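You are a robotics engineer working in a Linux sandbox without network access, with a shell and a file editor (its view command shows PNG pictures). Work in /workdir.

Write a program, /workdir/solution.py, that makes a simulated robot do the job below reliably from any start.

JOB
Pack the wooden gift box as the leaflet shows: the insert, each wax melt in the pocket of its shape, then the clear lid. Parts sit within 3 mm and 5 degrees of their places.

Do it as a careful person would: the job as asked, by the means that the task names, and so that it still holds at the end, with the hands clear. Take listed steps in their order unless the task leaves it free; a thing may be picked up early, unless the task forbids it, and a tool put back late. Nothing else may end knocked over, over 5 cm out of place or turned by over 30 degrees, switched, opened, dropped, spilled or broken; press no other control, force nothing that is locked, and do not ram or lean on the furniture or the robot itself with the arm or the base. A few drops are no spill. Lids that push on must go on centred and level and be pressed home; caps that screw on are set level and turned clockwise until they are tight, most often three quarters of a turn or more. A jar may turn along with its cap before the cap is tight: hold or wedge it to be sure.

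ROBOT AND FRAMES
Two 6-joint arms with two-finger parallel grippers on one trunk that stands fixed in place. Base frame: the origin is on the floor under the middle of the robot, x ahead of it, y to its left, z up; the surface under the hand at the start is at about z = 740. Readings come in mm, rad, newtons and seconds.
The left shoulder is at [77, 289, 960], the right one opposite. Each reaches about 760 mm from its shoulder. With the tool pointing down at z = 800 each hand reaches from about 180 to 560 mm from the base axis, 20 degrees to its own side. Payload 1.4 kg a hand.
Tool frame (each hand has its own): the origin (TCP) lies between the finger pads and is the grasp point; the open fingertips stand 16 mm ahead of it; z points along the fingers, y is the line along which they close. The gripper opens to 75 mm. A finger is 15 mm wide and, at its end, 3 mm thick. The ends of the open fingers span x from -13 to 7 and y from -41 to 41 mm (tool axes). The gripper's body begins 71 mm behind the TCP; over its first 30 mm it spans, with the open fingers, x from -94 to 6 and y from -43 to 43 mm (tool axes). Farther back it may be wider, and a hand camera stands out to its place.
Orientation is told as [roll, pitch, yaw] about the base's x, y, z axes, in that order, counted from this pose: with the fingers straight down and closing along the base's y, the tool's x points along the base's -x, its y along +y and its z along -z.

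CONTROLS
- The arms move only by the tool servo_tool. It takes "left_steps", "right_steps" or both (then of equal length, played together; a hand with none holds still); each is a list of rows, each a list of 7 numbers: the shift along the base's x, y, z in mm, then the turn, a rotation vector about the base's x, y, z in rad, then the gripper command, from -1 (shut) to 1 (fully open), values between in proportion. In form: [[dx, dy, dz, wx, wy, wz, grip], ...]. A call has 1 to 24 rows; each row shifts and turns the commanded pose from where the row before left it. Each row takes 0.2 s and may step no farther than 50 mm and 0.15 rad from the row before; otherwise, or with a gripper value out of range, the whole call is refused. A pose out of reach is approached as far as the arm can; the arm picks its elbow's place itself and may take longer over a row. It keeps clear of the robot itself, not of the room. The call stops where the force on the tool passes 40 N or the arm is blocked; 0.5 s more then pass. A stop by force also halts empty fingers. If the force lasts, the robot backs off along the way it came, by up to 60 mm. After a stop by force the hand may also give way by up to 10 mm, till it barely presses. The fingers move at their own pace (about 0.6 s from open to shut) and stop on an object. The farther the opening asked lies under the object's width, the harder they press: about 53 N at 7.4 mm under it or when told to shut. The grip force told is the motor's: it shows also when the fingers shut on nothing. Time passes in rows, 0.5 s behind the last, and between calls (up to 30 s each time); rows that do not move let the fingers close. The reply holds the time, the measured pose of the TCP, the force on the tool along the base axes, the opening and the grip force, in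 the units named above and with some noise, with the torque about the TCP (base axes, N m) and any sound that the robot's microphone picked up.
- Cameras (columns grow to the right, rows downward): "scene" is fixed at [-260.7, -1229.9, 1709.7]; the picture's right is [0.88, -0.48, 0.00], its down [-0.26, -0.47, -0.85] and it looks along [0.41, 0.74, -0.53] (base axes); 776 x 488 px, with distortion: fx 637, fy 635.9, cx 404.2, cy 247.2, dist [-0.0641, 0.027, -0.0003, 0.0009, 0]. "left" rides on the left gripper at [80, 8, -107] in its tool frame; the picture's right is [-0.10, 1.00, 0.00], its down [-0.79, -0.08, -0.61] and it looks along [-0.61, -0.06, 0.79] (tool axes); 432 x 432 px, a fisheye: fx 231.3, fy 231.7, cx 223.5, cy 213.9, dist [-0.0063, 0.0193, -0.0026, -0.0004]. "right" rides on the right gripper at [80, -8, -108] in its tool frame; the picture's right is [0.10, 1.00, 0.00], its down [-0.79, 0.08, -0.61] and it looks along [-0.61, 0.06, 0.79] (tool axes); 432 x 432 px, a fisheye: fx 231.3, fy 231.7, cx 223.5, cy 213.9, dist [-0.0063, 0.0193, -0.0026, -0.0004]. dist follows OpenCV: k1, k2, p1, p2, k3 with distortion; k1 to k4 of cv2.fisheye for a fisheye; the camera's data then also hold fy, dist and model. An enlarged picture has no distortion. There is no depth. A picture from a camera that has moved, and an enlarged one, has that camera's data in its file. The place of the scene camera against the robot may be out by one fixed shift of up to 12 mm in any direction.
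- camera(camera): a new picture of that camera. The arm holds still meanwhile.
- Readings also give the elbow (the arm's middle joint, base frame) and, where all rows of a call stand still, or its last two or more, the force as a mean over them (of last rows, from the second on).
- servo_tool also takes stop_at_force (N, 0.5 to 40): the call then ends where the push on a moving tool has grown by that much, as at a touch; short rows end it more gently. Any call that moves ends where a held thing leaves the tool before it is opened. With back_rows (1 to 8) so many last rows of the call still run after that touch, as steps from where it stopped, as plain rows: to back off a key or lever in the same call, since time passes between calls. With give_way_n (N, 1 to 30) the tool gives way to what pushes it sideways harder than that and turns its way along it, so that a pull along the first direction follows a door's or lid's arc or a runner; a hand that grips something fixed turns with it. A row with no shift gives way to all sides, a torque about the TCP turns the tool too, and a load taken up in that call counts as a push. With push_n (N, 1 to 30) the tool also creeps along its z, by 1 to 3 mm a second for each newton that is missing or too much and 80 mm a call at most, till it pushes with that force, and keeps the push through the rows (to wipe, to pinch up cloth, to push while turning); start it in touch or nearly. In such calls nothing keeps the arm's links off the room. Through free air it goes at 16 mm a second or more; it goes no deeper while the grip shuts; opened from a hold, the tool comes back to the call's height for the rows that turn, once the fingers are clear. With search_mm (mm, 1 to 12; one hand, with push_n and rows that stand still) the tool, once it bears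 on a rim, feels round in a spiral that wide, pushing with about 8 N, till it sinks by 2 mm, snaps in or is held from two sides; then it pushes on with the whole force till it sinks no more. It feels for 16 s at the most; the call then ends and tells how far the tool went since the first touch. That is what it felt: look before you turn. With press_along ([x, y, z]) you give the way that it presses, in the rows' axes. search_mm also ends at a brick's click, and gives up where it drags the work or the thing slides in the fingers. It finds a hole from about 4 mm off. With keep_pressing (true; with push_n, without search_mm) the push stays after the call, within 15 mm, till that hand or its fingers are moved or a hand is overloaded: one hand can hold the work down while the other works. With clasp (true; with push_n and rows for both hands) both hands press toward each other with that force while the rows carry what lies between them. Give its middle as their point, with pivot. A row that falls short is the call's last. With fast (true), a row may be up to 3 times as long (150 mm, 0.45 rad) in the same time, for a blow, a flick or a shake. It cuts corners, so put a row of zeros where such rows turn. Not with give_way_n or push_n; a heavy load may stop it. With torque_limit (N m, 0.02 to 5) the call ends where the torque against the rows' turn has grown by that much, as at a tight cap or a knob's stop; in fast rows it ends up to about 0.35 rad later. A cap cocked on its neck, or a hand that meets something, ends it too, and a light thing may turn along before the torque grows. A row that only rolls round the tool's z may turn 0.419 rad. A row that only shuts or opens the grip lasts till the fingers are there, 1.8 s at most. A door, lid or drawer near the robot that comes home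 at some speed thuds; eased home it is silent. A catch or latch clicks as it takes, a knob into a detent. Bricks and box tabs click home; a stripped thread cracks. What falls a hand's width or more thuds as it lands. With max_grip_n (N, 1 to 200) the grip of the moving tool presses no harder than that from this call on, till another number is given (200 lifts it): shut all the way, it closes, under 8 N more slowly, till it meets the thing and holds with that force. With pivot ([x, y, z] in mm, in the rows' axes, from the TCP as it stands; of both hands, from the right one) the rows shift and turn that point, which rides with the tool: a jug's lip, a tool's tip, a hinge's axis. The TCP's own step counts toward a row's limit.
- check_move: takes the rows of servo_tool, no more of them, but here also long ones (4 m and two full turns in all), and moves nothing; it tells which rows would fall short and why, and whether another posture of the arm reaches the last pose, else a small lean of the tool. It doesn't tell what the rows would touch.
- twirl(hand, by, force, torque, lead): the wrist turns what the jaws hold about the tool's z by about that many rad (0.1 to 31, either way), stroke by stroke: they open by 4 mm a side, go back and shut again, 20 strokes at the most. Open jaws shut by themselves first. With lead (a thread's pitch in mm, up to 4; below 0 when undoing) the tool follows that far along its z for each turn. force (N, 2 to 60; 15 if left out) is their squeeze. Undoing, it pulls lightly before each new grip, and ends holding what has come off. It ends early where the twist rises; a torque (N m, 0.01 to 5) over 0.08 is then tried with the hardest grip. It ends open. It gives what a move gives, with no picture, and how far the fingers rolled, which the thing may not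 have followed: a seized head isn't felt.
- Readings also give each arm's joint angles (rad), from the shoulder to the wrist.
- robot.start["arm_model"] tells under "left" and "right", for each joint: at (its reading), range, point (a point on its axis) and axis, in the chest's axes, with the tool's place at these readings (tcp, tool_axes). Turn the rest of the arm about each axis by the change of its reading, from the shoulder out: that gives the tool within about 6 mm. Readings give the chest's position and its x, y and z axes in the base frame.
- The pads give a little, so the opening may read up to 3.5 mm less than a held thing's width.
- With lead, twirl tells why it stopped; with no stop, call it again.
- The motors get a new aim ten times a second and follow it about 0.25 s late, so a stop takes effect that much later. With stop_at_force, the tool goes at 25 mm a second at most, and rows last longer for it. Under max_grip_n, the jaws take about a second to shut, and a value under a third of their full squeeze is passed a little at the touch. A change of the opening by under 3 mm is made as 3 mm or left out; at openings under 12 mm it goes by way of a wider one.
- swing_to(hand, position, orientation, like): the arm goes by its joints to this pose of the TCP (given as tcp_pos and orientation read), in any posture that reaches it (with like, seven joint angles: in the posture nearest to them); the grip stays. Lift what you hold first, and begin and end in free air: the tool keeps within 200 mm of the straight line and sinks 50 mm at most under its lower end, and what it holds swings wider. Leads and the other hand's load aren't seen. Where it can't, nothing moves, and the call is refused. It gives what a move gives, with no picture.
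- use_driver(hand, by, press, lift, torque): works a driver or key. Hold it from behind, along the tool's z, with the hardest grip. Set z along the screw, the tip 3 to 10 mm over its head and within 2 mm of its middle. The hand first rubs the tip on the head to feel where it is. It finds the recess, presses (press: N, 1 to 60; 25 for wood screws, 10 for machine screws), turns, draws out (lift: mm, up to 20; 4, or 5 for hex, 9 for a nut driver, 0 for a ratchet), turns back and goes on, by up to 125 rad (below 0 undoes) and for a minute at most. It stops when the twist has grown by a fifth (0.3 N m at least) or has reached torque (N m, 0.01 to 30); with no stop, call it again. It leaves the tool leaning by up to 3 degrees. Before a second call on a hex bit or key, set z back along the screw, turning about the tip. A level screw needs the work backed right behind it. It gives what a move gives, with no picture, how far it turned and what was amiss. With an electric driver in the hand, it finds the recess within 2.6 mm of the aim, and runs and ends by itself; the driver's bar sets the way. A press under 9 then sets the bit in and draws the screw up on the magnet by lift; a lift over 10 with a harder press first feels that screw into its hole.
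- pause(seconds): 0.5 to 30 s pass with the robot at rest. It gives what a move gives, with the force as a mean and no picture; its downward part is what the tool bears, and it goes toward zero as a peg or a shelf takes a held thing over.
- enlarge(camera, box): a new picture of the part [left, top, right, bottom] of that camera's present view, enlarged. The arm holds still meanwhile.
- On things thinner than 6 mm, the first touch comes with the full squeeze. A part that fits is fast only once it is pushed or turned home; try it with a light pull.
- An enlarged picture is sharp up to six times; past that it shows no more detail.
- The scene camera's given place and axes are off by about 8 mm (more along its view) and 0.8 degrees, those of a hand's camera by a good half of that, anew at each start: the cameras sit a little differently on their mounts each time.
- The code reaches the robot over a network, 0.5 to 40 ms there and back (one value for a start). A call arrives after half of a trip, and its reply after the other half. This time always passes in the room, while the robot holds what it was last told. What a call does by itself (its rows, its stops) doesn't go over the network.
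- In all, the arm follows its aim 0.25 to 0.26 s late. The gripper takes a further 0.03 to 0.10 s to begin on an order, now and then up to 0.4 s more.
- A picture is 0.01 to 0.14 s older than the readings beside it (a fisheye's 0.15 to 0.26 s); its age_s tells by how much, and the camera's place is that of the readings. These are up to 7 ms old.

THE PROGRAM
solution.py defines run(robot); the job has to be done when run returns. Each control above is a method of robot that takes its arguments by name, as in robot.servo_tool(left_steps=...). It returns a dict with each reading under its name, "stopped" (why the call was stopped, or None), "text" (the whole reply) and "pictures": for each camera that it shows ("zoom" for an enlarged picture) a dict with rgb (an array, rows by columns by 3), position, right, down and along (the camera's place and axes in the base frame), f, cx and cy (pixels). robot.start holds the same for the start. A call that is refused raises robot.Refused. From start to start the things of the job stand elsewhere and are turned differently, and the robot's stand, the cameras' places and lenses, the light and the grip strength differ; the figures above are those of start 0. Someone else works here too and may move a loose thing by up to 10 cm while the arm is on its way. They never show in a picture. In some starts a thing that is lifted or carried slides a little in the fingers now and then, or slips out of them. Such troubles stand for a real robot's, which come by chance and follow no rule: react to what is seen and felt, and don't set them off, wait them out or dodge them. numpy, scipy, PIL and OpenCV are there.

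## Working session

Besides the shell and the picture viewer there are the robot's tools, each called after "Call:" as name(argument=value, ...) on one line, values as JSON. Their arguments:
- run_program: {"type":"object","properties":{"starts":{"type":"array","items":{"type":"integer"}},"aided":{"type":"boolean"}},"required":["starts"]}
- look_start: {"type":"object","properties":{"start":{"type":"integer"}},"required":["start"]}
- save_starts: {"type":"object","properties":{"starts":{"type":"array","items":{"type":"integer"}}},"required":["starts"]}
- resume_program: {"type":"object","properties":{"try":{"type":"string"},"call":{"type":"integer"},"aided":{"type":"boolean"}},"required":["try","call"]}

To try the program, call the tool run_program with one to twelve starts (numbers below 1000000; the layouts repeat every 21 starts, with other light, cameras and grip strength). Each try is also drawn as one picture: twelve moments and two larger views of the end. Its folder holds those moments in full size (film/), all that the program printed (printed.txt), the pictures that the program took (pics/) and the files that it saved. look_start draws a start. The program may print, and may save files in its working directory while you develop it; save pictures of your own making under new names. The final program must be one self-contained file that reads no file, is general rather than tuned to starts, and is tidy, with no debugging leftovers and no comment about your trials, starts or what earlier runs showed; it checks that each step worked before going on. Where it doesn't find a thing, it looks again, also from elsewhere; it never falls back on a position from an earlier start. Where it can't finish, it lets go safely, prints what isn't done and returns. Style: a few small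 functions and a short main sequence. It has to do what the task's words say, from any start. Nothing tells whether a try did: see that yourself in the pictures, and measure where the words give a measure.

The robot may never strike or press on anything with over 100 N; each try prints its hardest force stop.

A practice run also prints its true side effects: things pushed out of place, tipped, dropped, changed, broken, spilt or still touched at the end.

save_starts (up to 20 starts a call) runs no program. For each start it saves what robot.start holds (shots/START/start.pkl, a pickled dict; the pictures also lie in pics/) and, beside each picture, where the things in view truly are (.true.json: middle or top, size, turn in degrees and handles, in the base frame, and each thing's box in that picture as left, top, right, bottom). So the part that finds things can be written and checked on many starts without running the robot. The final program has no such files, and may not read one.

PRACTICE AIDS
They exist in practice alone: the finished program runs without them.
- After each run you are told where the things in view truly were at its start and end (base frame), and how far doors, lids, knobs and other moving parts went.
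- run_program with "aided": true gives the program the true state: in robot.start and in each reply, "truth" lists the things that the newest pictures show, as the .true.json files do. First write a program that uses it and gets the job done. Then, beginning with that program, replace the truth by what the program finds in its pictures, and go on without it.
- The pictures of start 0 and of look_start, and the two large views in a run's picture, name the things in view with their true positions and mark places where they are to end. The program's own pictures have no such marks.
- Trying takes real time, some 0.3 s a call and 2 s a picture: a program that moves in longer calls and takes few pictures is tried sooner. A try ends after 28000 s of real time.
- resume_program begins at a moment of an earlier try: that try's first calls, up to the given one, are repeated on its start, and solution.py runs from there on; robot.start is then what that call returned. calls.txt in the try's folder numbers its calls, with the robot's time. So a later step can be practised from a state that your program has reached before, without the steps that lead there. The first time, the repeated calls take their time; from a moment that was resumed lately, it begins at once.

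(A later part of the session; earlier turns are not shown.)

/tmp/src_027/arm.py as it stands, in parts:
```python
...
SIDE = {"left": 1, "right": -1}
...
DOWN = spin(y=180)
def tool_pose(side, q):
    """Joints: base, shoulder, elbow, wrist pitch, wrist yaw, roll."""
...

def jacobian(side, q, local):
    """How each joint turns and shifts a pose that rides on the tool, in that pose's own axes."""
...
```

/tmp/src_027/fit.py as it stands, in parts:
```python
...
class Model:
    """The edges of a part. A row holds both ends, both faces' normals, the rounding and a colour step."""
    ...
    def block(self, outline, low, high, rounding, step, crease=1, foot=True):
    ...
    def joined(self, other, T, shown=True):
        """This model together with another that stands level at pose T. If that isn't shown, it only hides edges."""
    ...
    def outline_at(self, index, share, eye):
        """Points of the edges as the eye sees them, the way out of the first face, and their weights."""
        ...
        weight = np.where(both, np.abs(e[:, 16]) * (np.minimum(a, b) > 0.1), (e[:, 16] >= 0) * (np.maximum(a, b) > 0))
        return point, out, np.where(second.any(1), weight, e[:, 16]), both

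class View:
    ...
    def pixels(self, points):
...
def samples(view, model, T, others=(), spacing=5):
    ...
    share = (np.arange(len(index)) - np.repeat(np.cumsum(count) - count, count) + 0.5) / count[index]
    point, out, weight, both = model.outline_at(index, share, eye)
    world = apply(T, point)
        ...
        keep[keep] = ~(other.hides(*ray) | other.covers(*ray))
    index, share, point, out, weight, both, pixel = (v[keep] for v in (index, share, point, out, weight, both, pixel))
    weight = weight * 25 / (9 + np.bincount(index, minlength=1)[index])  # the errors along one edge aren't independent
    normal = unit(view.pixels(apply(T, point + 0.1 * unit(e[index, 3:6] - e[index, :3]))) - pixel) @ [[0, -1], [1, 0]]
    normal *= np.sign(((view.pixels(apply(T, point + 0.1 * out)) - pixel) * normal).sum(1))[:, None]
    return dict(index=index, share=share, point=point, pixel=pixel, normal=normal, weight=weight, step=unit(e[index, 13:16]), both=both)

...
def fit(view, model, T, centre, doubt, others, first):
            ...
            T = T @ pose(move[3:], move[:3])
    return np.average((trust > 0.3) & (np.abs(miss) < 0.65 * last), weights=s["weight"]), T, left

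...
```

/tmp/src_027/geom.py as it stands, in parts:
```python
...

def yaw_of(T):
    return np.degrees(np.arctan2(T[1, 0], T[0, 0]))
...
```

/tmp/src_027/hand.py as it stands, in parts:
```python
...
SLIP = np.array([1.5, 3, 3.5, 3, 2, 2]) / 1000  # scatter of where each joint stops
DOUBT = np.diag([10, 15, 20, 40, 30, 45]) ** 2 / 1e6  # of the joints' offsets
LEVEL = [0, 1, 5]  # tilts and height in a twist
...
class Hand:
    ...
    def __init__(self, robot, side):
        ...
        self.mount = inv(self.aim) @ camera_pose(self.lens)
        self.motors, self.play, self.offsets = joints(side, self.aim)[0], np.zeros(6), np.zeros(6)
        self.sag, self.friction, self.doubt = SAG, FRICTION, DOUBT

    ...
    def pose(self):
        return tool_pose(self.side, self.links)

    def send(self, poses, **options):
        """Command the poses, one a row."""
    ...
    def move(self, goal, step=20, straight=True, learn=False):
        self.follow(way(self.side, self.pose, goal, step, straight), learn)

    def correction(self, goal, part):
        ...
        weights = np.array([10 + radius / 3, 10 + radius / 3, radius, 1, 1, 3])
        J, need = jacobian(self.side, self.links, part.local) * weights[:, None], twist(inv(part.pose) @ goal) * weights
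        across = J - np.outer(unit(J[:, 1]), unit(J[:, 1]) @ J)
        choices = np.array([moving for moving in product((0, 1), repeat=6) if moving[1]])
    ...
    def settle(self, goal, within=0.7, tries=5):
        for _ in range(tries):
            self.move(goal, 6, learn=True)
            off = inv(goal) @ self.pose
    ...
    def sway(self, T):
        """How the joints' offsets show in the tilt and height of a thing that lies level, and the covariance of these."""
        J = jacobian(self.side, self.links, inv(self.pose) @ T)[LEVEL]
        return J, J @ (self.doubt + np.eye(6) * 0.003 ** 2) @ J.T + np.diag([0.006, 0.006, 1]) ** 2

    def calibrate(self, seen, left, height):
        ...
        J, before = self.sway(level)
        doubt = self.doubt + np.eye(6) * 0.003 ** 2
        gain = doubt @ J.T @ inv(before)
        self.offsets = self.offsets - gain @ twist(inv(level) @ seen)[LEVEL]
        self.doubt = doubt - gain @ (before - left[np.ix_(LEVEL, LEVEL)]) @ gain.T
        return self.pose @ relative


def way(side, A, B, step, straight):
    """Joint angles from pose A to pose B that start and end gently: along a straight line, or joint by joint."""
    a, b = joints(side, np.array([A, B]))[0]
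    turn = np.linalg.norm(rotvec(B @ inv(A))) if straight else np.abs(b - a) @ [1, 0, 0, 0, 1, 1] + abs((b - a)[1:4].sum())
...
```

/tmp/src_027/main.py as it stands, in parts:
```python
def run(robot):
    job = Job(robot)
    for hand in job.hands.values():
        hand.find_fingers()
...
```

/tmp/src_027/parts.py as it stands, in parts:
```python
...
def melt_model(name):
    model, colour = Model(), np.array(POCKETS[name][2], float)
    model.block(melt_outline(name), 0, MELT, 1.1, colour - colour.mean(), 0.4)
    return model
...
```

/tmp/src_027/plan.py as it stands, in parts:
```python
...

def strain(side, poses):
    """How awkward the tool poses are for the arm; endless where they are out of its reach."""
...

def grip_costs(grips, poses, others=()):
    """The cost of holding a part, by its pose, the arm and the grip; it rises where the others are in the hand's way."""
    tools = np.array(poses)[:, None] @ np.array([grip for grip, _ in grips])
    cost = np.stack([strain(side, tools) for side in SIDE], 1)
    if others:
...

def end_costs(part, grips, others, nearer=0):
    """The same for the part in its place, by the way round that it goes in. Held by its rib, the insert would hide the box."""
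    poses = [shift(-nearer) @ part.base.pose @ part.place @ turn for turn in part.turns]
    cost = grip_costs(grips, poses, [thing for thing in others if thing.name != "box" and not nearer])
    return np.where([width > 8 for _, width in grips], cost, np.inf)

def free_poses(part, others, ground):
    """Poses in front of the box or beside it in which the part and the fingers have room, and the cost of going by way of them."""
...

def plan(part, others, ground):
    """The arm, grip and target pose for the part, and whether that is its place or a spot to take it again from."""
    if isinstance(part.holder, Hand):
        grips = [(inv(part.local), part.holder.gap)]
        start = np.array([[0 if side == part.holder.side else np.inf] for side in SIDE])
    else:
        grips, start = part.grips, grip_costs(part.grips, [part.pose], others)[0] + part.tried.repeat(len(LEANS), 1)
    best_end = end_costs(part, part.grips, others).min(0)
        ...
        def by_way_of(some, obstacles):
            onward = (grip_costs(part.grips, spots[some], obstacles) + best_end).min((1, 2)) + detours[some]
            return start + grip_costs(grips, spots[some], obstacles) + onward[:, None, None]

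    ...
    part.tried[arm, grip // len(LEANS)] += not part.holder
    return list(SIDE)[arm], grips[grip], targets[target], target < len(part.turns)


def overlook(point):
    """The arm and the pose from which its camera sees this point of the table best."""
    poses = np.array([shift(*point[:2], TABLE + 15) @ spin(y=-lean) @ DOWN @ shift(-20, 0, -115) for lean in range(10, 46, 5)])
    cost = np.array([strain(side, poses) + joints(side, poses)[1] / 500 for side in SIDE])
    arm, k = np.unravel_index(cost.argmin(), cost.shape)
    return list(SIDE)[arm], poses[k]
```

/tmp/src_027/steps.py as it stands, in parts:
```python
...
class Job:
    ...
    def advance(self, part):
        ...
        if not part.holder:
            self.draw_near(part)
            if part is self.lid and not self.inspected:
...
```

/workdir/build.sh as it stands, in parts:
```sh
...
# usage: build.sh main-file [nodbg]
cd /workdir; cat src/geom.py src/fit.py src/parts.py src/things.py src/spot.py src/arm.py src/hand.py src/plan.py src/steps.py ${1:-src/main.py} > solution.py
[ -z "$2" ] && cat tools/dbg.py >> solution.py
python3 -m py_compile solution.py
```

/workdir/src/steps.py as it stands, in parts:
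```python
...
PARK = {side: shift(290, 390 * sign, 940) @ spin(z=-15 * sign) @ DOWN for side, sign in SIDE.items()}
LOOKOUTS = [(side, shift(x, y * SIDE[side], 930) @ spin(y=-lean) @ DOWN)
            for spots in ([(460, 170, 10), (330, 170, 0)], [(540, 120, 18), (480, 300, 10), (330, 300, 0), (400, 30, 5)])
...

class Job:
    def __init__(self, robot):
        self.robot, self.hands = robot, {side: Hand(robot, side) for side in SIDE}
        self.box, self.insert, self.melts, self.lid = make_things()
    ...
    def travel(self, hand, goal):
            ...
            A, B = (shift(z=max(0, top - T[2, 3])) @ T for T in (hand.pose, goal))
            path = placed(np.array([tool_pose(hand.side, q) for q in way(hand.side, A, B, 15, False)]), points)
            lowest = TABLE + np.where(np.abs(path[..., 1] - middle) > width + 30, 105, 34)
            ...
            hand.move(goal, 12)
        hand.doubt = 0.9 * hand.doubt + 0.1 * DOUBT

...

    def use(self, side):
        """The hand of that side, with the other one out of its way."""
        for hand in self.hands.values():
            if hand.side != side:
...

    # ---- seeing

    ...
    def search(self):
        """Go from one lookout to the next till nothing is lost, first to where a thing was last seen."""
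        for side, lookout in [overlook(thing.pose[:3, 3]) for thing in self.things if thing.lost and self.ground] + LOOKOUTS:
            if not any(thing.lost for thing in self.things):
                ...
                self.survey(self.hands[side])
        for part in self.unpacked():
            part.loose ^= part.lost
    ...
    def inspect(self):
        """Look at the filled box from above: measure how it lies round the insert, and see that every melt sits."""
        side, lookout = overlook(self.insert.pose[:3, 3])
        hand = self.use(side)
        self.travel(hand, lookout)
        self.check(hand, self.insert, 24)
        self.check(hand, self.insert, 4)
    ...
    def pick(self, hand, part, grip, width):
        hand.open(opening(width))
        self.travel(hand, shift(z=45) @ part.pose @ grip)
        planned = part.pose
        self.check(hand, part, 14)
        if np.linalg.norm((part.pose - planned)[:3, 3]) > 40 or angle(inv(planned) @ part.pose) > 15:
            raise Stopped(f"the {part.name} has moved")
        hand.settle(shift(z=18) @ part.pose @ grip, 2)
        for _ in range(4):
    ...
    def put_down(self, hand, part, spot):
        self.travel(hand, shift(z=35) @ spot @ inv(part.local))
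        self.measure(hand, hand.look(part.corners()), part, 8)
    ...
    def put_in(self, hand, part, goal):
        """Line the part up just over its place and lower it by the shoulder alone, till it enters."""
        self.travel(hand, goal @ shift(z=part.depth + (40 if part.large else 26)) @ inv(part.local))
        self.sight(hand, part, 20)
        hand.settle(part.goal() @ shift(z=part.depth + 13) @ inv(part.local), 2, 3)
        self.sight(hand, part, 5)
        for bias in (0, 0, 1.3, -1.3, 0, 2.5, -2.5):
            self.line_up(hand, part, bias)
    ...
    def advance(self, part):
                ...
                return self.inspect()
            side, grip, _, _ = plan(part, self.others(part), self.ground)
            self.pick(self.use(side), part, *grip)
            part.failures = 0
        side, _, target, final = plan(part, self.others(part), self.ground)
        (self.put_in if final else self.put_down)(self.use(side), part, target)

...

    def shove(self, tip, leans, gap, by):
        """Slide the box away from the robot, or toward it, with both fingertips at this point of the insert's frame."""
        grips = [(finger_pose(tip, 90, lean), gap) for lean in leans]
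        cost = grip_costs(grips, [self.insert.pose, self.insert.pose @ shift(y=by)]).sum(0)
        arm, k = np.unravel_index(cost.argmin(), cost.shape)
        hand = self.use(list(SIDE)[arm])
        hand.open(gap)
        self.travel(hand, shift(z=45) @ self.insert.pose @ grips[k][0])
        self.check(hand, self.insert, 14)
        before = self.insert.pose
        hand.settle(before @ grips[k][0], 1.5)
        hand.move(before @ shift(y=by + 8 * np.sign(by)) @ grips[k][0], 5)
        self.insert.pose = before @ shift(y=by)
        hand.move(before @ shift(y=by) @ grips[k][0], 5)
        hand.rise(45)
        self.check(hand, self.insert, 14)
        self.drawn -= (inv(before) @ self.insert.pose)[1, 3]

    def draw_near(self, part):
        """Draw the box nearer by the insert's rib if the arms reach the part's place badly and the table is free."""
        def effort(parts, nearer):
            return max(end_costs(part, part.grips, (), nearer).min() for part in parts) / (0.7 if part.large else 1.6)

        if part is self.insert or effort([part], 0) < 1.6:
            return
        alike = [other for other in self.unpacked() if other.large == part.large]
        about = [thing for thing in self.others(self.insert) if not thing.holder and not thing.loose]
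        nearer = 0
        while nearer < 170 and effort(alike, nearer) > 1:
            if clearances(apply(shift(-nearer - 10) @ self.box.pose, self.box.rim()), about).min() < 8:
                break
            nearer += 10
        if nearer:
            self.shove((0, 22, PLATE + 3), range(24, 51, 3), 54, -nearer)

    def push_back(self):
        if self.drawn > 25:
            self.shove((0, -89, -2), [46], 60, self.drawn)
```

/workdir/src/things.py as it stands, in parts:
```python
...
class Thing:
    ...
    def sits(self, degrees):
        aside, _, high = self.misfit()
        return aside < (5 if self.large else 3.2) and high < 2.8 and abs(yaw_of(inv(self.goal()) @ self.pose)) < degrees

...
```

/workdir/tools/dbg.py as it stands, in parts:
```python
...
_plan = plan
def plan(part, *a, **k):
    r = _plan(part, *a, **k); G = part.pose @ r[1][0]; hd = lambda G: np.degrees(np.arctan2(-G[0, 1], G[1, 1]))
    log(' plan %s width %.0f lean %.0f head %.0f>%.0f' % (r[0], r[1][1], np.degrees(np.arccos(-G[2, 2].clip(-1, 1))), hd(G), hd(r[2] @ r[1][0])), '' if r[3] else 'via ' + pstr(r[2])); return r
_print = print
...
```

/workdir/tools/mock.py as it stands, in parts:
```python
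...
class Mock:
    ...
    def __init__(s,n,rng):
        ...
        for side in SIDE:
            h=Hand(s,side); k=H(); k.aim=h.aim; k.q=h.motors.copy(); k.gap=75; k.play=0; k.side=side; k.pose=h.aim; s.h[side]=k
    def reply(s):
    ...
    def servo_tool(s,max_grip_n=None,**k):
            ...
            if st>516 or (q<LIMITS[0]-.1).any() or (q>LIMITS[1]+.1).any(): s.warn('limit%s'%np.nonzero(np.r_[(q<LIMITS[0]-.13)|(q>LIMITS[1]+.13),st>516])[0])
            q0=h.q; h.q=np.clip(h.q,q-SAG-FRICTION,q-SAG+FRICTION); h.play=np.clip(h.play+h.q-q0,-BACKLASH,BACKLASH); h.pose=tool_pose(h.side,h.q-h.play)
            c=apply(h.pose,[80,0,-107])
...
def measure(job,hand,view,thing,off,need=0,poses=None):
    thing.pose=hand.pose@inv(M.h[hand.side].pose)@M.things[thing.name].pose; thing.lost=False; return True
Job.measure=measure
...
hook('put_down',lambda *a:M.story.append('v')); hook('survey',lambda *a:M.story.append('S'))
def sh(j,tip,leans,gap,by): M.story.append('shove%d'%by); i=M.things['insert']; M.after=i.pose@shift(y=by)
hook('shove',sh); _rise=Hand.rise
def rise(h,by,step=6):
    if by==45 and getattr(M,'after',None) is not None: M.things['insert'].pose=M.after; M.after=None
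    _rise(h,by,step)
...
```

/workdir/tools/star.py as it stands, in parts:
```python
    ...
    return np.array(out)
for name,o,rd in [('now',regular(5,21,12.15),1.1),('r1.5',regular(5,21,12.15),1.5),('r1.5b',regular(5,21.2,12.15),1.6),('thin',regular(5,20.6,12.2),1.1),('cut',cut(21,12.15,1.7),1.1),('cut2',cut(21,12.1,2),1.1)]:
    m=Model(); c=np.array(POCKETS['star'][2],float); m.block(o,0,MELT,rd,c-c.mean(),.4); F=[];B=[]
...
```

```bash
cd /workdir && PYTHONPATH=tools python3 - <<'EOF'
from ed import *
between('src/arm.py','def jacobian(',None,'''def stand(offsets):
    """The shift of the whole arm that keeps the tool true in its middle posture: the joints' offsets mostly turn it."""
    q = joints("left", shift(450, 300, 820) @ DOWN)[0]
    return shift(*(tool_pose("left", q) - tool_pose("left", q + offsets))[:3, 3])


def jacobian(moved):
    """How a pose turns and shifts, in its own axes, with a change of each joint."""
    T = inv(moved(np.zeros(6)))
    return np.array([twist(T @ moved(d)) for d in np.eye(6) * 1e-4]).T / 1e-4
''')
h='src/hand.py'
sub(h,"DOUBT = np.diag([10, 15, 20, 40, 30, 45]) ** 2 / 1e6  # of the joints' offsets",
 "OFFSETS, DOUBT = np.array([0, 10, 3, 0, 0, 0]) / 1000, np.diag([9, 10, 10, 45, 25, 35]) ** 2 / 1e6  # of the joints, as expected")
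sub(h,"np.zeros(6), np.zeros(6)\n        self.sag, self.friction, self.doubt = SAG, FRICTION, DOUBT","np.zeros(6), OFFSETS\n        self.sag, self.friction, self.doubt, self.stand = SAG, FRICTION, DOUBT, stand(OFFSETS)")
sub(h,'''        return tool_pose(self.side, self.links)

''','''        return self.tool(self.links)

    def tool(self, links):
        return self.stand @ tool_pose(self.side, links)

    def joints(self, poses):
        return joints(self.side, inv(self.stand) @ poses)

    def strain(self, poses):
        """How awkward the tool poses are for the arm; endless where they are out of its reach."""
        q, stretch = self.joints(poses)
        within = (stretch < REACH) & (q - self.offsets > LIMITS[0]).all(-1) & (q - self.offsets < LIMITS[1]).all(-1)
        lean = np.degrees(np.arccos(-poses[..., 2, 2].clip(-1, 1)))
        by_trunk = ([192, 886] - (poses @ self.mount)[..., :3:2, 3]).min(-1).clip(0)  # the camera, in x and z
        cost = ((stretch - 480).clip(0) / 25) ** 2 + (lean / 45) ** 4 + (q[..., 5] / 2.5) ** 2 + (by_trunk / 7) ** 2
        return np.where(within, cost, np.inf)

    def way(self, A, B, step, straight):
        """Joint angles from pose A to pose B that start and end gently: along a straight line, or joint by joint."""
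        a, b = self.joints(np.array([A, B]))[0]
        turn = np.linalg.norm(rotvec(B @ inv(A))) if straight else np.abs(b - a) @ [1, 0, 0, 0, 1, 1] + abs((b - a)[1:4].sum())
        count = int(max(np.linalg.norm((B - A)[:3, 3]) / step, turn / 0.08, np.abs(b - a).max() / 0.12)) + 1
        shares = (1 - np.cos(np.linspace(0, np.pi, count + 1))) / 2
        if not straight:
            return a + shares[:, None] * (b - a)
        poses = [pose(A[:3, 3] + s * (B - A)[:3, 3], s * rotvec(B @ inv(A))) @ pose(turn=rotvec(A)) for s in shares]
        return self.joints(np.array(poses))[0]

''')
between(h,'\n\ndef way(side',None,'')
sub(h,"self.follow(way(self.side, self.pose, goal, step, straight), learn)","self.follow(self.way(self.pose, goal, step, straight), learn)")
sub(h,"        J, need = jacobian(self.side, self.links, part.local) * weights[:, None], twist(inv(part.pose) @ goal) * weights\n",
 "        J = jacobian(lambda change: self.tool(self.links + change) @ part.local) * weights[:, None]\n        need = twist(inv(part.pose) @ goal) * weights\n")
sub(h,"        for _ in range(tries):\n            self.move(goal, 6","        if self.joints(goal)[1] > REACH + 8:\n            raise Stopped(\"the arm doesn't reach so far\")\n        for _ in range(tries):\n            self.move(goal, 6")
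sub(h,"        J = jacobian(self.side, self.links, inv(self.pose) @ T)[LEVEL]\n        return J, J @ (self.doubt + np.eye(6) * 0.003 ** 2)",
 "        local = inv(self.pose) @ T\n        J = jacobian(lambda change: stand(self.offsets + change) @ tool_pose(self.side, self.links + change) @ local)[LEVEL]\n        return J, J @ (self.doubt + np.eye(6) * 0.002 ** 2)")
sub(h,"doubt = self.doubt + np.eye(6) * 0.003 ** 2","doubt = self.doubt + np.eye(6) * 0.002 ** 2")
sub(h,"        self.doubt = doubt - gain @ (before - left[np.ix_(LEVEL, LEVEL)]) @ gain.T\n","        self.doubt, self.stand = doubt - gain @ (before - left[np.ix_(LEVEL, LEVEL)]) @ gain.T, stand(self.offsets)\n")
p='src/plan.py'
between(p,'def strain(','def grip_costs(','')
sub(p,'def grip_costs(grips,','def grip_costs(hands, grips,')
sub(p,'[strain(side, tools) for side in SIDE]','[hand.strain(tools) for hand in hands]')
sub(p,'def end_costs(part,','def end_costs(hands, part,')
sub(p,'cost = grip_costs(grips, poses,','cost = grip_costs(hands, grips, poses,')
sub(p,'def plan(part,','def plan(hands, part,')
sub(p,'"""The arm, grip and target','"""The hand, grip and target')
sub(p,'[[0 if side == part.holder.side else np.inf] for side in SIDE]','[[0 if hand is part.holder else np.inf] for hand in hands]')
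sub(p,'grip_costs(part.grips,','grip_costs(hands, part.grips,')
sub(p,'end_costs(part,','end_costs(hands, part,')
sub(p,'start + grip_costs(grips,','start + grip_costs(hands, grips,')
sub(p,'return list(SIDE)[arm], grips[grip]','return hands[arm], grips[grip]')
sub(p,'def overlook(point):\n    """The arm and','def overlook(hands, point):\n    """The hand and')
sub(p,'[strain(side, poses) + joints(side, poses)[1] / 500 for side in SIDE]','[hand.strain(poses) + hand.joints(poses)[1] / 500 for hand in hands]')
sub(p,'return list(SIDE)[arm], poses[k]','return hands[arm], poses[k]')
s='src/steps.py'
between(s,'LOOKOUTS =','\n\nclass Job','''LOOKOUTS = [(arm, shift(x, y * sign, 930) @ spin(y=-lean) @ DOWN)
            for spots in ([(460, 170, 10), (330, 170, 0)], [(540, 120, 18), (480, 300, 10), (330, 300, 0), (400, 30, 5)])
            for arm, sign in enumerate(SIDE.values()) for x, y, lean in spots]
''')
sub(s,'{side: Hand(robot, side) for side in SIDE}','[Hand(robot, side) for side in SIDE]')
sub(s,"[tool_pose(hand.side, q) for q in way(hand.side, A, B, 15, False)]","[hand.tool(links) for links in hand.way(A, B, 15, False)]")
sub(s,"0.9 * hand.doubt + 0.1 * DOUBT","0.97 * hand.doubt + 0.03 * DOUBT")
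between(s,'    def use(','    # ---- seeing','''    def bring(self, hand, goal):
        """Take the other hand out of the way, and go to the goal."""
        self.park(self.hands[hand is self.hands[0]])
        self.travel(hand, goal)

''')
between(s,'        for side, lookout in [overlook','        for part in self.unpacked():','''        last_seen = [overlook(self.hands, thing.pose[:3, 3]) for thing in self.things if thing.lost and self.ground]
        for hand, lookout in last_seen + [(self.hands[arm], lookout) for arm, lookout in LOOKOUTS]:
            if any(thing.lost for thing in self.things) and not any(thing.large for thing in self.held_by(hand)):
                self.bring(hand, lookout)
                self.survey(hand)
''')
sub(s,'''        side, lookout = overlook(self.insert.pose[:3, 3])
        hand = self.use(side)
        self.travel(hand, lookout)
''','''        hand, lookout = overlook(self.hands, self.insert.pose[:3, 3])
        self.bring(hand, lookout)
''')
sub(s,"self.travel(hand, shift(z=45) @ part.pose @ grip)","self.bring(hand, shift(z=45) @ part.pose @ grip)")
sub(s,"self.travel(hand, shift(z=35) @ spot","self.bring(hand, shift(z=35) @ spot")
sub(s,"self.travel(hand, goal @ shift(z=part.depth","self.bring(hand, goal @ shift(z=part.depth")
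sub(s,'''        if np.linalg.norm((part.pose - planned)[:3, 3]) > 40 or angle(inv(planned) @ part.pose) > 15:
            raise Stopped(f"the {part.name} has moved")
''','''        if apart(planned, part.pose):
            raise Stopped(f"the {part.name} has moved")
''')
sub(s,'''        self.sight(hand, part, 20)
''','''        self.sight(hand, part, 20)
        if apart(goal, part.goal()):
            raise Stopped(f"the place of the {part.name} has moved")
''')
sub(s,'for hand in self.hands.values():','for hand in self.hands:')
sub(s,'''            side, grip, _, _ = plan(part, self.others(part), self.ground)
            self.pick(self.use(side), part, *grip)''','''            hand, grip, _, _ = plan(self.hands, part, self.others(part), self.ground)
            self.pick(hand, part, *grip)''')
sub(s,'''        side, _, target, final = plan(part, self.others(part), self.ground)
        (self.put_in if final else self.put_down)(self.use(side), part, target)''','''        hand, _, target, final = plan(self.hands, part, self.others(part), self.ground)
        (self.put_in if final else self.put_down)(hand, part, target)''')
between(s,'    def shove(',None,'''    def shove(self, tip, leans, gap, by):
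        """Slide the box away from the robot, or toward it, with both fingertips at this point of its frame."""
        tray = self.box.holder or self.box
        grips = [(inv(tray.pose) @ self.box.pose @ finger_pose(tip, 90, lean), gap) for lean in leans]
        cost = grip_costs(self.hands, grips, [tray.pose, tray.pose @ shift(y=by)], self.around()).sum(0)
        arm, k = np.unravel_index(cost.argmin(), cost.shape)
        if cost.min() > 500:
            raise Stopped("the hands don't get at the box")
        hand, grip, planned = self.hands[arm], grips[k][0], tray.pose
        hand.open(gap)
        self.bring(hand, shift(z=45) @ planned @ grip)
        self.check(hand, tray, 14)
        before = tray.pose
        if apart(planned, before):
            raise Stopped("the box has moved")
        hand.settle(before @ grip, 1.5)
        hand.move(before @ shift(y=by + 8 * np.sign(by)) @ grip, 5)
        tray.pose = before @ shift(y=by)
        hand.move(tray.pose @ grip, 5)
        hand.rise(45)
        self.check(hand, tray, 14)
        self.drawn -= (inv(before) @ tray.pose)[1, 3]

    def around(self):
        """What stands on the table round the box."""
        return [thing for thing in self.others(self.box, self.box.holder) if not thing.holder and thing.pose[2, 3] < TABLE + 4]

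    def draw_near(self, part):
        """Draw the box nearer, by its rim or the insert's rib, if the arms reach the next places badly and the table is free."""
        def effort(nearer):
            return max(end_costs(self.hands, other, other.grips, (), nearer).min() / (0.7 if other is self.lid else 1.6)
                       for other in self.unpacked()[:-1] or [self.lid])

        if effort(0) < 1.6 or not self.box.holder and self.insert.loose:
            return
        nearer = 0
        while nearer < 170 and effort(nearer) > 1:
            if clearances(apply(shift(-nearer - 10) @ self.box.pose, self.box.rim()), self.around()).min() < 8:
                break
            nearer += 10
        if nearer > 10:
            self.shove((0, 22, RIM + 3) if self.box.holder else (0, -44, FLOOR + 3), range(15, 51, 3), 54, -nearer)

    def push_back(self):
        if self.drawn > 25:
            self.shove((0, -89, 4), [46], 60, self.drawn)
''')
sub('src/main.py','job.hands.values()','job.hands')
sub('src/geom.py','def yaw_of(','''def apart(A, B):
    """Whether two poses differ so much that a plan made for one doesn't suit the other."""
    return np.linalg.norm((A - B)[:3, 3]) > 22 or angle(inv(A) @ B) > 12


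def yaw_of(''')
sub('src/things.py','aside < (5 if self.large else 3.2) and high','aside < 5.5 and high')
sub('src/parts.py','0, MELT, 1.1, colour','0, MELT, 1.5 if name == "star" else 1.1, colour')
# harness and mock
d='tools/dbg.py'
sub(d,'def plan(part, *a, **k):\n    r = _plan(part, *a, **k)','def plan(hands, part, *a, **k):\n    r = _plan(hands, part, *a, **k)')
sub(d,"% (r[0], r[1][1]","% (r[0].side, r[1][1]")
m='tools/mock.py'
sub(m,"k.pose=h.aim; s.h[side]=k","k.o=OFFSETS+rng.normal(size=6)*np.sqrt(np.diag(DOUBT))*[.5,.5,.5,1,1,.5]; k.stand=stand(k.o); k.pose=k.stand@tool_pose(side,k.q+k.o); s.h[side]=k")
sub(m,"h.pose=tool_pose(h.side,h.q-h.play)","h.pose=h.stand@tool_pose(h.side,h.q-h.play+h.o)")
sub(m,"    thing.pose=hand.pose@inv(M.h[hand.side].pose)@M.things[thing.name].pose; thing.lost=False; return True",
"""    T=hand.pose@inv(M.h[hand.side].pose)@M.things[thing.name].pose
    if not thing.loose: T=hand.calibrate(T,spread([.2]*3,[.5]*3),job.floor(thing))
    thing.pose=T; thing.lost=False; return True""")
sub(m,"i=M.things['insert']; M.after=i.pose@shift(y=by)","M.tray=i=M.things['box'].holder or M.things['box']; M.after=i.pose@shift(y=by)")
sub(m,"M.things['insert'].pose=M.after","M.tray.pose=M.after")
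EOF
grep -n "self.use\|strain(side\|way(" src/*.py; ./build.sh; (timeout 550 python3 tools/mock.py 1 5 6 8 9 10 18 > /tmp/m1.txt 2>&1 &) ; timeout 550 python3 tools/mock.py 2 5 4 7 11 16 19; sleep 5; cat /tmp/m1.txt
```

```text
src/hand.py:78:    def way(self, A, B, step, straight):
src/hand.py:126:        self.follow(self.way(self.pose, goal, step, straight), learn)
src/hand.py:213:    def sway(self, T):
src/hand.py:222:        J, before = self.sway(level)
src/steps.py:41:            path = placed(np.array([hand.tool(links) for links in hand.way(A, B, 15, False)]), points)
src/steps.py:70:            steps = round(np.sqrt(hand.sway(expected)[1][2, 2]) / 3.5 - 0.4)
src/steps.py:86:            doubt[np.ix_(LEVEL, LEVEL)] = hand.sway(centre)[1]
5 45 SS insR9 v insL45 shove-50 <the hands don't get at the box> shove-50 <the hands don't get at the box> shove-50 <the hands don't get at the box> shove-50 <the hands don't get at the box> shove-50 <the hands don't get at the box> shove-50 <the hands don't get at the box> shove-50 <the hands don't get at the box> shove-50 <the hands don't get at the box> shove-50 <the hands don't get at the box> shove-50 <the hands don't get at the box> shove-50 <the hands don't get at the box> shove-50 <the hands don't get at the box> <not done: star> <not done: hexagon> <not done: heart> <not done: triangle> <not done: square> <not done: drop> <not done: lid>
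4 167 SSS insR27 staR30 hexR33 heaL30 triR18 squR24 droR30 shove-30 lidL33 shove29
7 225 SSS insR21 v insR39 staL0 v staR39 hexR42 heaL0 v heaL42 triR27 squR33 droL36 shove-90 lidL33 shove89
11 161 SSS insR15 v insL27 staL33 hexL27 heaL30 triL21 squL18 droL12 shove-20 lidL27
16 159 SS insR0 v insL12 staL33 hexL27 heaL27 triL21 squL15 droL12 shove-20 lidL27
19 207 SSS insR27 v insR39 staR39 hexR45 heaR0 v heaL42 triR27 squR36 droL30 shove-90 lidL36 shove89
5 45 SS insR15 v insL42 shove-30 <the hands don't get at the box> shove-30 <the hands don't get at the box> shove-30 <the hands don't get at the box> shove-30 <the hands don't get at the box> shove-30 <the hands don't get at the box> shove-30 <the hands don't get at the box> shove-30 <the hands don't get at the box> shove-30 <the hands don't get at the box> shove-30 <the hands don't get at the box> shove-30 <the hands don't get at the box> shove-30 <the hands don't get at the box> shove-30 <the hands don't get at the box> <not done: star> <not done: hexagon> <not done: heart> <not done: triangle> <not done: square> <not done: drop> <not done: lid>
6 169 SSS insR48 staR45 hexL42 heaL39 triL39 squL33 droL24 shove-80 lidL33 shove79
8 177 SSS insR36 staR39 hexR42 heaL42 triR27 squR36 droR39 shove-90 lidL36 shove90
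9 145 SSSS insR15 staR15 hexR21 heaL6 triR3 squR9 droL0 lidL9
10 153 SSSS insR18 staR21 hexL27 heaL27 triR24 squR15 droR21 lidL30
18 174 S insR24 v insL21 staL39 hexL33 heaL33 triL27 squL21 droL18 shove-50 lidL27 shove49
```

```bash
cd /workdir && cat > /tmp/d.py <<'EOF'
import sys; sys.argv=['x']; __name__='m'
exec(open('/workdir/tools/mock.py').read())
M=Mock(5,np.random.default_rng(105)); job=Job(M); job.search()
np.set_printoptions(precision=1,suppress=True,linewidth=200)
_print([(t.name,t.pose[:3,3],t.loose) for t in job.things])
for nearer in range(0,70,10):
    _print(nearer,[round(end_costs(job.hands,o,o.grips,(),nearer).min(),1) for o in job.unpacked()],clearances(apply(shift(-nearer - 10) @ job.box.pose, job.box.rim()), job.around()))
EOF
python3 /tmp/d.py
```

```text
[('box', array([670.8,  33.8, 740. ]), False), ('insert', array([ 577.4, -173.4,  740. ]), False), ('lid', array([643.8, 262.9, 740. ]), False), ('star', array([486.6,  51.3, 740. ]), False), ('hexagon', array([468.9, 232.2, 740.1]), False), ('heart', array([519.1, -64.5, 740. ]), False), ('triangle', array([450.9, -17.8, 740. ]), False), ('square', array([ 432.7, -170.3,  740. ]), False), ('drop', array([524.3, 126.5, 740. ]), False)]
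0 [np.float64(0.6), np.float64(0.3), np.float64(0.1), np.float64(0.0), np.float64(0.2), np.float64(0.0), np.float64(0.0), np.float64(inf)] [ 36.6  96.6  29.7  87.7  67.  125.5  51.3 119.1 165.7  44.6 999. ]
10 [np.float64(0.5), np.float64(0.3), np.float64(0.0), np.float64(0.0), np.float64(0.2), np.float64(0.0), np.float64(0.0), np.float64(inf)] [ 36.8  96.6  26.9  84.9  58.4 116.   41.7 110.5 156.6  35.7 999. ]
20 [np.float64(0.4), np.float64(0.2), np.float64(0.0), np.float64(0.0), np.float64(0.1), np.float64(0.0), np.float64(0.0), np.float64(inf)] [ 36.8  96.8  24.1  82.1  51.6 106.6  31.8 100.5 147.5  26.8 999. ]
30 [np.float64(0.3), np.float64(0.1), np.float64(0.0), np.float64(0.0), np.float64(0.1), np.float64(0.0), np.float64(0.0), np.float64(inf)] [ 36.8  96.8  21.3  79.3  44.7  97.1  21.9  90.6 138.4  17.4 999. ]
40 [np.float64(0.2), np.float64(0.1), np.float64(0.0), np.float64(0.0), np.float64(0.1), np.float64(0.0), np.float64(0.0), np.float64(inf)] [ 37.   97.   20.9  80.6  37.9  89.1  12.   80.6 129.3   8.2 999. ]
50 [np.float64(0.2), np.float64(0.1), np.float64(0.0), np.float64(0.0), np.float64(0.1), np.float64(0.0), np.float64(0.0), np.float64(inf)] [ 37.2  97.2  19.8  81.8  30.8  87.2   2.9  71.1 120.3   0.5 999. ]
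60 [np.float64(0.2), np.float64(0.1), np.float64(0.0), np.float64(0.0), np.float64(0.0), np.float64(0.0), np.float64(0.0), np.float64(inf)] [ 37.4  97.4  21.   80.1  21.7  85.3  -4.7  62.  111.2  -3.7 999. ]
```

```bash
cd /workdir && PYTHONPATH=tools python3 - <<'EOF'
from ed import *
p='src/plan.py'
between(p,'def end_costs(','def free_poses(','''def end_costs(hands, part, grips, base, others=()):
    """The same for the part in its place on this base, by the way round that it goes in. Held by its rib, the insert would hide the box."""
    cost = grip_costs(hands, grips, [base @ part.place @ turn for turn in part.turns], [thing for thing in others if thing.name != "box"])
    return np.where([width > 8 for _, width in grips], cost, np.inf)


''')
sub(p,'end_costs(hands, part, part.grips, others)','end_costs(hands, part, part.grips, part.base.pose, others)')
sub(p,'end_costs(hands, part, grips, others)','end_costs(hands, part, grips, part.base.pose, others)')
s='src/steps.py'
between(s,'    def shove(','        hand, grip, planned','''    def shove(self, tip, gap, leans, by):
        """Slide the box away from the robot, or toward it, with both fingertips at this point of its frame."""
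        tray = self.box.holder or self.box
        grips = [(inv(tray.pose) @ self.box.pose @ finger_pose(tip, 90, lean), gap) for lean in leans]
        cost = grip_costs(self.hands, grips, [tray.pose, tray.pose @ shift(y=by)], self.around()).sum(0)
        arm, k = np.unravel_index(cost.argmin(), cost.shape)
        if cost.min() > 500:
            return print("the hands don't get at the box")
''')
between(s,'    def draw_near(',None,'''    def draw_near(self):
        """Draw the box nearer if the arms reach the next places badly and the table in front of it is free."""
        def effort(nearer):
            box = shift(-nearer) @ self.box.pose
            return max(end_costs(self.hands, part, part.grips, box if part.large else box @ self.insert.place).min()
                       / (0.7 if part is self.lid else 1.6) for part in self.unpacked()[:-1] or [self.lid])

        if effort(0) < 1.6 or not self.box.holder and self.insert.loose:
            return
        nearer = 0
        while nearer < 170 and effort(nearer) > 1:
            if clearances(apply(shift(-nearer - 10) @ self.box.pose, self.box.rim()), self.around()).min() < 8:
                break
            nearer += 10
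        if nearer > 10:
            hook = next(HOOKS[part.name] for part in self.unpacked() if part.name in HOOKS)
            self.shove(*hook, range(15, 51, 3), -nearer)

    def push_back(self):
        if self.drawn > 25:
            self.shove((0, -89, 4), 60, [46], self.drawn)
''')
sub(s,'self.draw_near(part)','self.draw_near()')
sub(s,'''for x, y, lean in spots]
''','''for x, y, lean in spots]
HOOKS = {  # where the fingertips draw the box, and their gap, till this part is in: behind the rim, in its pocket, behind the rib
    "insert": ((0, -44, FLOOR + 3), 54), "square": ((0, -31, FLOOR + POCKET + 1.5), 16), "lid": ((0, 22, RIM + 3), 54),
}
''')
sub('tools/mock.py','def sh(j,tip,leans,gap,by)','def sh(j,tip,gap,leans,by)')
EOF
./build.sh; (timeout 550 python3 tools/mock.py 1 5 6 8 18 > /tmp/m1.txt 2>&1 &) ; timeout 550 python3 tools/mock.py 2 5 7 19 ; timeout 550 python3 tools/mock.py 3 5 ; sleep 5; cat /tmp/m1.txt
```

```text
5 211 SS shove-50 insR45 staR42 hexL45 heaR12 v heaL42 triR30 squL36 droL12 v droL30 shove-90 lidL36 shove140 {hit lid}
7 225 SSS insR21 v insR39 staL0 v staR39 hexR42 heaL0 v heaL42 triR27 squR33 droL36 shove-90 lidL33 shove89
19 207 SSS insR27 v insR39 staR39 hexR45 heaR0 v heaL42 triR27 squR36 droL30 shove-90 lidL36 shove89
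5 181 S shove-40 insR45 staR42 hexL45 heaL42 triR30 squL36 droL6 v droL27 shove-90 lidL33 shove130
5 199 SS shove-30 insR12 v insL42 staR48 hexL45 heaL42 triR33 squL36 droL33 shove-100 lidL30 shove129
6 169 SSS insR48 staR45 hexL42 heaL39 triL39 squL33 droL24 shove-80 lidL33 shove79
8 177 SSS insR36 staR39 hexR42 heaL42 triR27 squR36 droR39 shove-90 lidL36 shove90
18 174 S insR24 v insL21 staL39 hexL33 heaL33 triL27 squL21 droL18 shove-50 lidL27 shove49
```

```bash
cd /workdir && cat > tools/share.py <<'EOF'
"""share of edges found, by kind of edge, at recorded poses"""
import sys; sys.path.insert(0,'/workdir')
from show import *
M=models(); rng=np.random.default_rng(0); S={}
for d in sorted(glob.glob('/workdir/runs/02[57]_*')):
    run=d.split('/')[-1]; R=[r for r in recs(run) if r.get('ok')]
    for r in R:
        if rng.random()>0.35: continue
        v=viewof(run,r); m=M[r['name']]; name=r['name']
        if name=='insert' and r['riders']: m=insert_model(True)
        for n,T in r['riders']: m=m.joined(M[n],T,False)
        oth=[(M[n],U) for n,U in r['others'] if n not in dict(r['riders'])]
        s=samples(v,m,r['pose'],oth); last=max(2,v.scale(r['pose'])/3)
        if len(s['point'])<12: continue
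        out=[]
        for free in (0,1):
            if free: s['step']=s['step']*~(s['both']&(name in POCKETS))[:,None]
            off,tr=find_edges(v,s,last); ok=(tr>.3)&(np.abs(off)<.65*last); cr=np.where(s['both'],np.abs(m.edges[s['index'],16]),1)
            out+=[np.average(ok,weights=s['weight']),np.average(ok,weights=s['weight']*cr)]
        S.setdefault(name,[]).append(out)
for k,a in S.items(): a=np.array(a); print(k,len(a),[np.percentile(a[:,j],[3,15,50]).round(2).tolist() for j in range(4)])
EOF
python3 tools/share.py
```

```text
insert 220 [[0.69, 0.75, 0.85], [0.69, 0.76, 0.86], [0.69, 0.75, 0.85], [0.69, 0.76, 0.86]]
lid 47 [[0.73, 0.75, 0.81], [0.74, 0.76, 0.82], [0.73, 0.75, 0.81], [0.74, 0.76, 0.82]]
star 56 [[0.52, 0.63, 0.76], [0.57, 0.66, 0.8], [0.61, 0.67, 0.81], [0.61, 0.68, 0.82]]
box 30 [[0.71, 0.76, 0.86], [0.71, 0.77, 0.86], [0.71, 0.76, 0.86], [0.71, 0.77, 0.86]]
hexagon 46 [[0.72, 0.78, 0.87], [0.73, 0.84, 0.94], [0.73, 0.85, 0.94], [0.73, 0.86, 0.97]]
triangle 49 [[0.82, 0.87, 0.89], [0.86, 0.92, 0.95], [0.87, 0.92, 0.97], [0.89, 0.96, 0.99]]
square 39 [[0.85, 0.89, 0.91], [0.9, 0.94, 0.96], [0.88, 0.92, 0.97], [0.91, 0.96, 0.99]]
drop 68 [[0.73, 0.77, 0.86], [0.79, 0.84, 0.93], [0.76, 0.81, 0.92], [0.81, 0.85, 0.95]]
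heart 44 [[0.58, 0.76, 0.87], [0.62, 0.82, 0.92], [0.6, 0.81, 0.92], [0.63, 0.83, 0.94]]
```

```bash
cd /workdir && grep -h "star ok.*f1[3-9]" runs/027_start{4,6,11,10}/log.txt | head -5; python3 multi.py 027_start8:549 027_start11:$(grep "star ok" runs/027_start11/log.txt | tail -1 | sed 's/ *#\([0-9]*\).*/\1/') && python3 -c "
import cv2; a=cv2.imread('/workdir/v/f.png'); print(a.shape)"
```

```text
  #21 star ok 0.72(9) f1416 [338.3 117.5 739.4] yaw 35.2 tilt 0.1 true [340.0, 120.0] z740.0 yaw -105.0 tilt 0
  #318 star ok 0.70(7) f1347 [578.3 -87.1 749.5] yaw -17.4 tilt 0.4 true [586.0, -89.0] z750.0 yaw -162.0 tilt 0
  #307 star ok 0.72(7) f1429 [577.4 -41.4 749.7] yaw 52.7 tilt 0.7 true [587.0, -37.0] z750.0 yaw 54.0 tilt 0
  #19 star ok 0.85(9) f1421 [381.3 213.8 739.4] yaw -0.6 tilt 0.2 true [389.0, 210.0] z740.0 yaw 0.0 tilt 0
  #317 star ok 0.73(7) f1416 [589.3  22.2 750.1] yaw -18.2 tilt 0.6 true [598.0, 17.0] z750.0 yaw -19.0 tilt 0
(864, 1728, 3)
```

View /workdir/v/f.png

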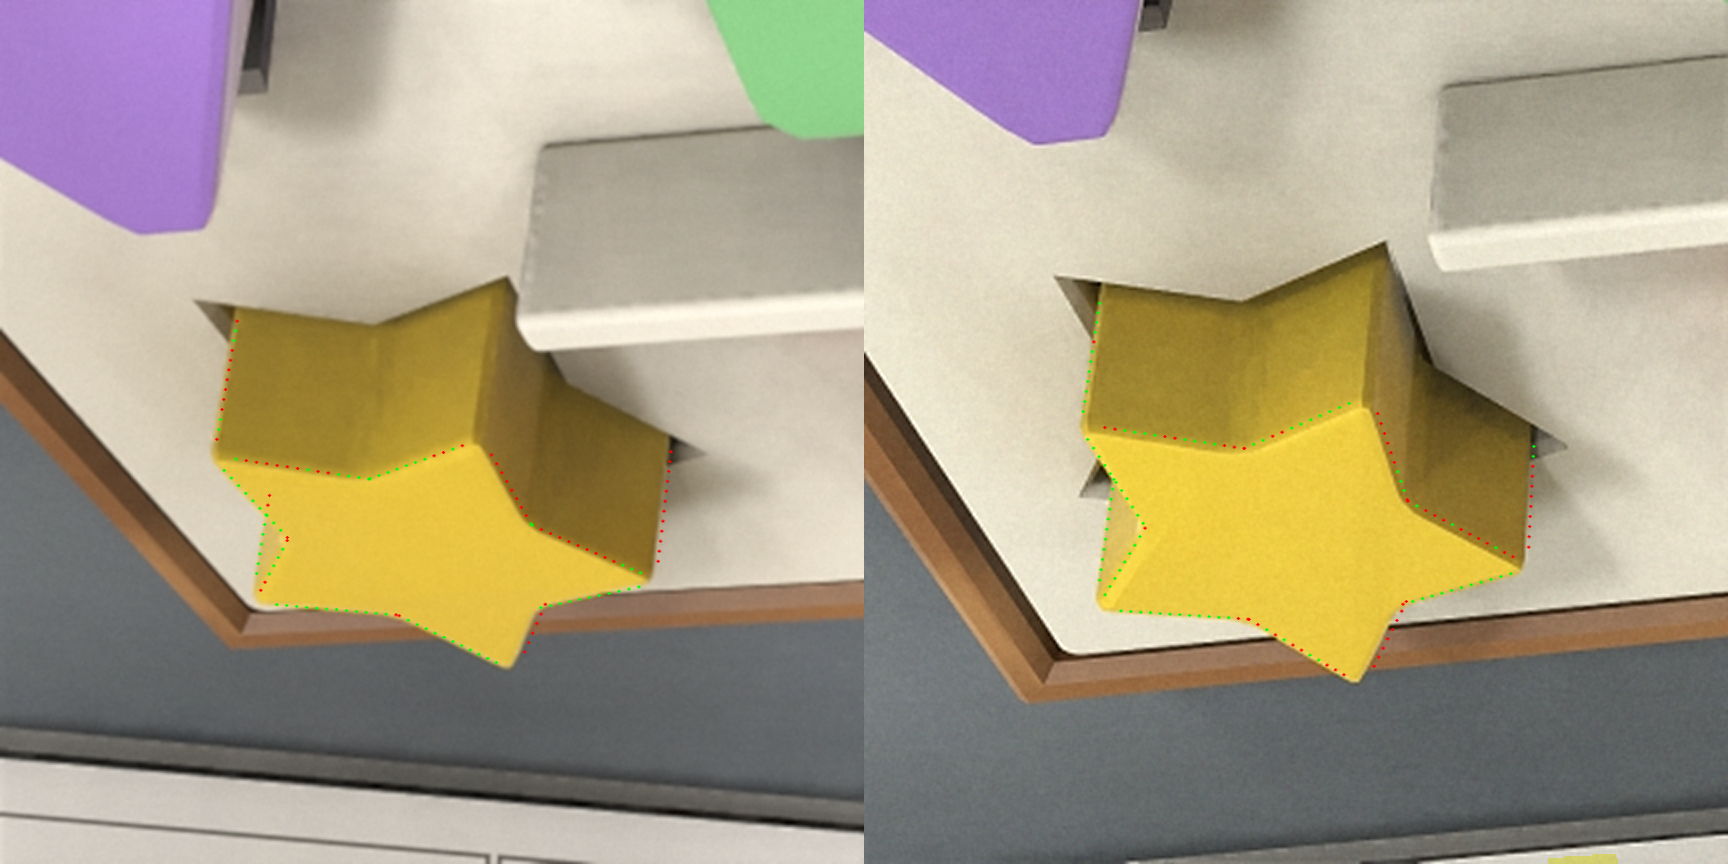

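```bash
cd /workdir && cat > tools/shape3.py <<'EOF'
import sys; sys.path.insert(0,'/workdir')
from show import *
np.set_printoptions(precision=2,suppress=True,linewidth=200)
name='star'; rng=np.random.default_rng(0); V=[]; M=models()
for d in sorted(glob.glob('/workdir/runs/02[57]_*')):
    run=d.split('/')[-1]; R=[r for r in recs(run) if r['name']==name and r.get('ok') and r['pic']['f']>750]
    for i in rng.permutation(len(R))[:7]:
        r=R[i]; t=[t for t in r['truth'] if 'star wax' in t['name']]
        if not t: continue
        T=r['pose']@spin(z=72*round(wrap(t[0]['yaw']-yaw_of(r['pose']))/72))
        V.append([viewof(run,r),T,T,[(M[n],U) for n,U in r['others']]])
def build(x):
    m=Model(); c=np.array(POCKETS[name][2],float); m.block(x[:20].reshape(10,2),0,x[21],x[20],c-c.mean(),.4); return m
x=np.r_[regular(5,21,12.15).ravel(),1.2,22]; xs=x.copy(); W=np.r_[np.ones(21)*2,1000]
for it,reach in enumerate([12,12,8,8,6,6,4,4,3,3]):
    m=build(x); ms=[build(x+d) for d in np.eye(len(x))*.01]; H=np.diag(W); g=W*(xs-x); F=[]
    for v in V:
        view,T,T0,oth=v; D=spread([3,3,10],[8,8,8])
        f,T,_=fit(view,m,T,T0,D,oth,max(reach,5)); F.append(f); v[1]=T
        s=samples(view,m,T,oth); off,trust=find_edges(view,s,reach); eye=apply(inv(T),view.camera[:3,3])
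        def px(m,T): return (view.pixels(apply(T,m.outline_at(s['index'],s['share'],eye)[0]))*s['normal']).sum(1)
        p=px(m,T); A=np.array([(px(k,T)-p)/.01 for k in ms]).T; B=np.array([(px(m,T@pose(d[3:],d[:3]))-p)/1e-4 for d in np.eye(6)*1e-4]).T
        w=s['weight']*trust/(1+(2*off/reach)**2)**2/9
        BB=inv(B.T*w@B+inv(D)); AB=A.T*w@B
        H=H+A.T*w@A-AB@BB@AB.T; g=g+A.T*w@off-AB@BB@(B.T*w@off-inv(D)@twist(inv(T0)@T))
    x=x+np.linalg.solve(H,g)
    if it in(0,9): print(name,len(V),'found',np.percentile(F,[10,50,90]))
o=x[:20].reshape(10,2); print(np.linalg.norm(o,axis=1),np.degrees(np.arctan2(o[:,1],o[:,0])),x[20:]); print(o.tolist())
EOF
python3 tools/shape3.py
```

```text
star 61 found [0.72 0.83 0.94]
star 61 found [0.81 0.89 0.94]
[21.23 12.29 21.26 12.27 21.26 12.29 21.26 12.29 21.27 12.32] [  89.84  125.83  162.19 -161.66 -125.99  -90.21  -53.98  -18.21   17.97   53.93] [ 0.93 21.95]
[[0.058844159694700165, 21.234545539742744], [-7.194043026111169, 9.962535672878444], [-20.245057907305068, 6.504745365565076], [-11.648460885658611, -3.861920301562823], [-12.494893733698506, -17.202817231211913], [-0.04489578541849741, -12.293668196122349], [12.50190421823344, -17.192335830991514], [11.677854046723242, -3.842010933481921], [20.230966700371177, 6.563193833180607], [7.253198996054013, 9.955915664647044]]
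```

```bash
cd /workdir && PYTHONPATH=tools python3 - <<'EOF'
from ed import *
between('tools/star.py',"for name,o,rd in","    m=Model()","for name,o,rd in [('r1.5',regular(5,21,12.15),1.5),('big',regular(5,21.26,12.29),.93),('c1.8',cut(21.26,12.29,1.8),.9),('c2.0',cut(21.26,12.29,2.0),.9),('c1.6',cut(21.1,12.2,1.6),.9),('c1.6b',cut(21,12.15,1.6),.7),('r1.8',regular(5,21.3,12.3),1.8)]:\n")
sub('src/fit.py','''    weight = weight * 25 / (9 + np.bincount(index, minlength=1)[index])  # the errors along one edge aren't independent
''','''    worth = weight * 25 / (9 + np.bincount(index, minlength=1)[index])  # the errors along one edge aren't independent
''')
sub('src/fit.py','''weight=weight, step=unit(e[index, 13:16]), both=both)''','''weight=worth, sure=weight, step=unit(e[index, 13:16]))''')
sub('src/fit.py','''weights=s["weight"]), T, left''','''weights=s["weight"] * s["sure"]), T, left''')
sub('src/fit.py','point, out, weight, both = model.outline_at','point, out, weight = model.outline_at')
sub('src/fit.py','index, share, point, out, weight, both, pixel = (v[keep] for v in (index, share, point, out, weight, both, pixel))','index, share, point, out, weight, pixel = (v[keep] for v in (index, share, point, out, weight, pixel))')
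sub('src/fit.py','np.where(second.any(1), weight, e[:, 16]), both','np.where(second.any(1), weight, e[:, 16])')
EOF
grep -n "both" dev.py show.py; python3 tools/star.py
```

```text
53
r1.5 [0.75, 0.9, 0.95] [0.5 0.7 0.2 0.5 0.6 1.  1.  0.1 1.3 1.5 1.8 0.4]
big [0.86, 0.91, 0.95] [5.8 0.5 4.5 5.4 5.1 4.3 5.6 4.6 6.1 6.5 6.9 3.4]
c1.8 [0.7, 0.85, 0.92] [1.1 1.7 1.2 2.  1.9 1.8 2.2 1.1 2.4 2.6 2.5 0.8]
c2.0 [0.7, 0.82, 0.91] [0.1 0.9 0.1 1.2 1.1 0.7 1.4 0.2 1.5 1.6 2.1 0. ]
c1.6 [0.73, 0.87, 0.93] [1.2 1.7 1.1 1.8 1.7 1.7 2.  0.9 2.2 2.4 2.5 0.8]
c1.6b [0.71, 0.84, 0.92] [0.6 1.1 0.4 1.3 1.2 1.1 1.6 0.4 1.6 1.8 2.  0.5]
r1.8 [0.77, 0.88, 0.95] [0.3 0.9 0.5 0.9 1.  1.4 1.2 0.4 1.4 1.9 2.1 0.6]
```

```bash
cd /workdir && ./build.sh && timeout 300 python3 tools/mock.py 4 10 12
```

```text
10 151 SSSS insR12 staR15 hexL27 heaL27 triR18 squR9 droR21 lidL30
12 179 SSSS insR24 staR27 hexR30 heaR39 triR18 squR21 droR24 shove-30 lidL15 v lidR33 shove29
```

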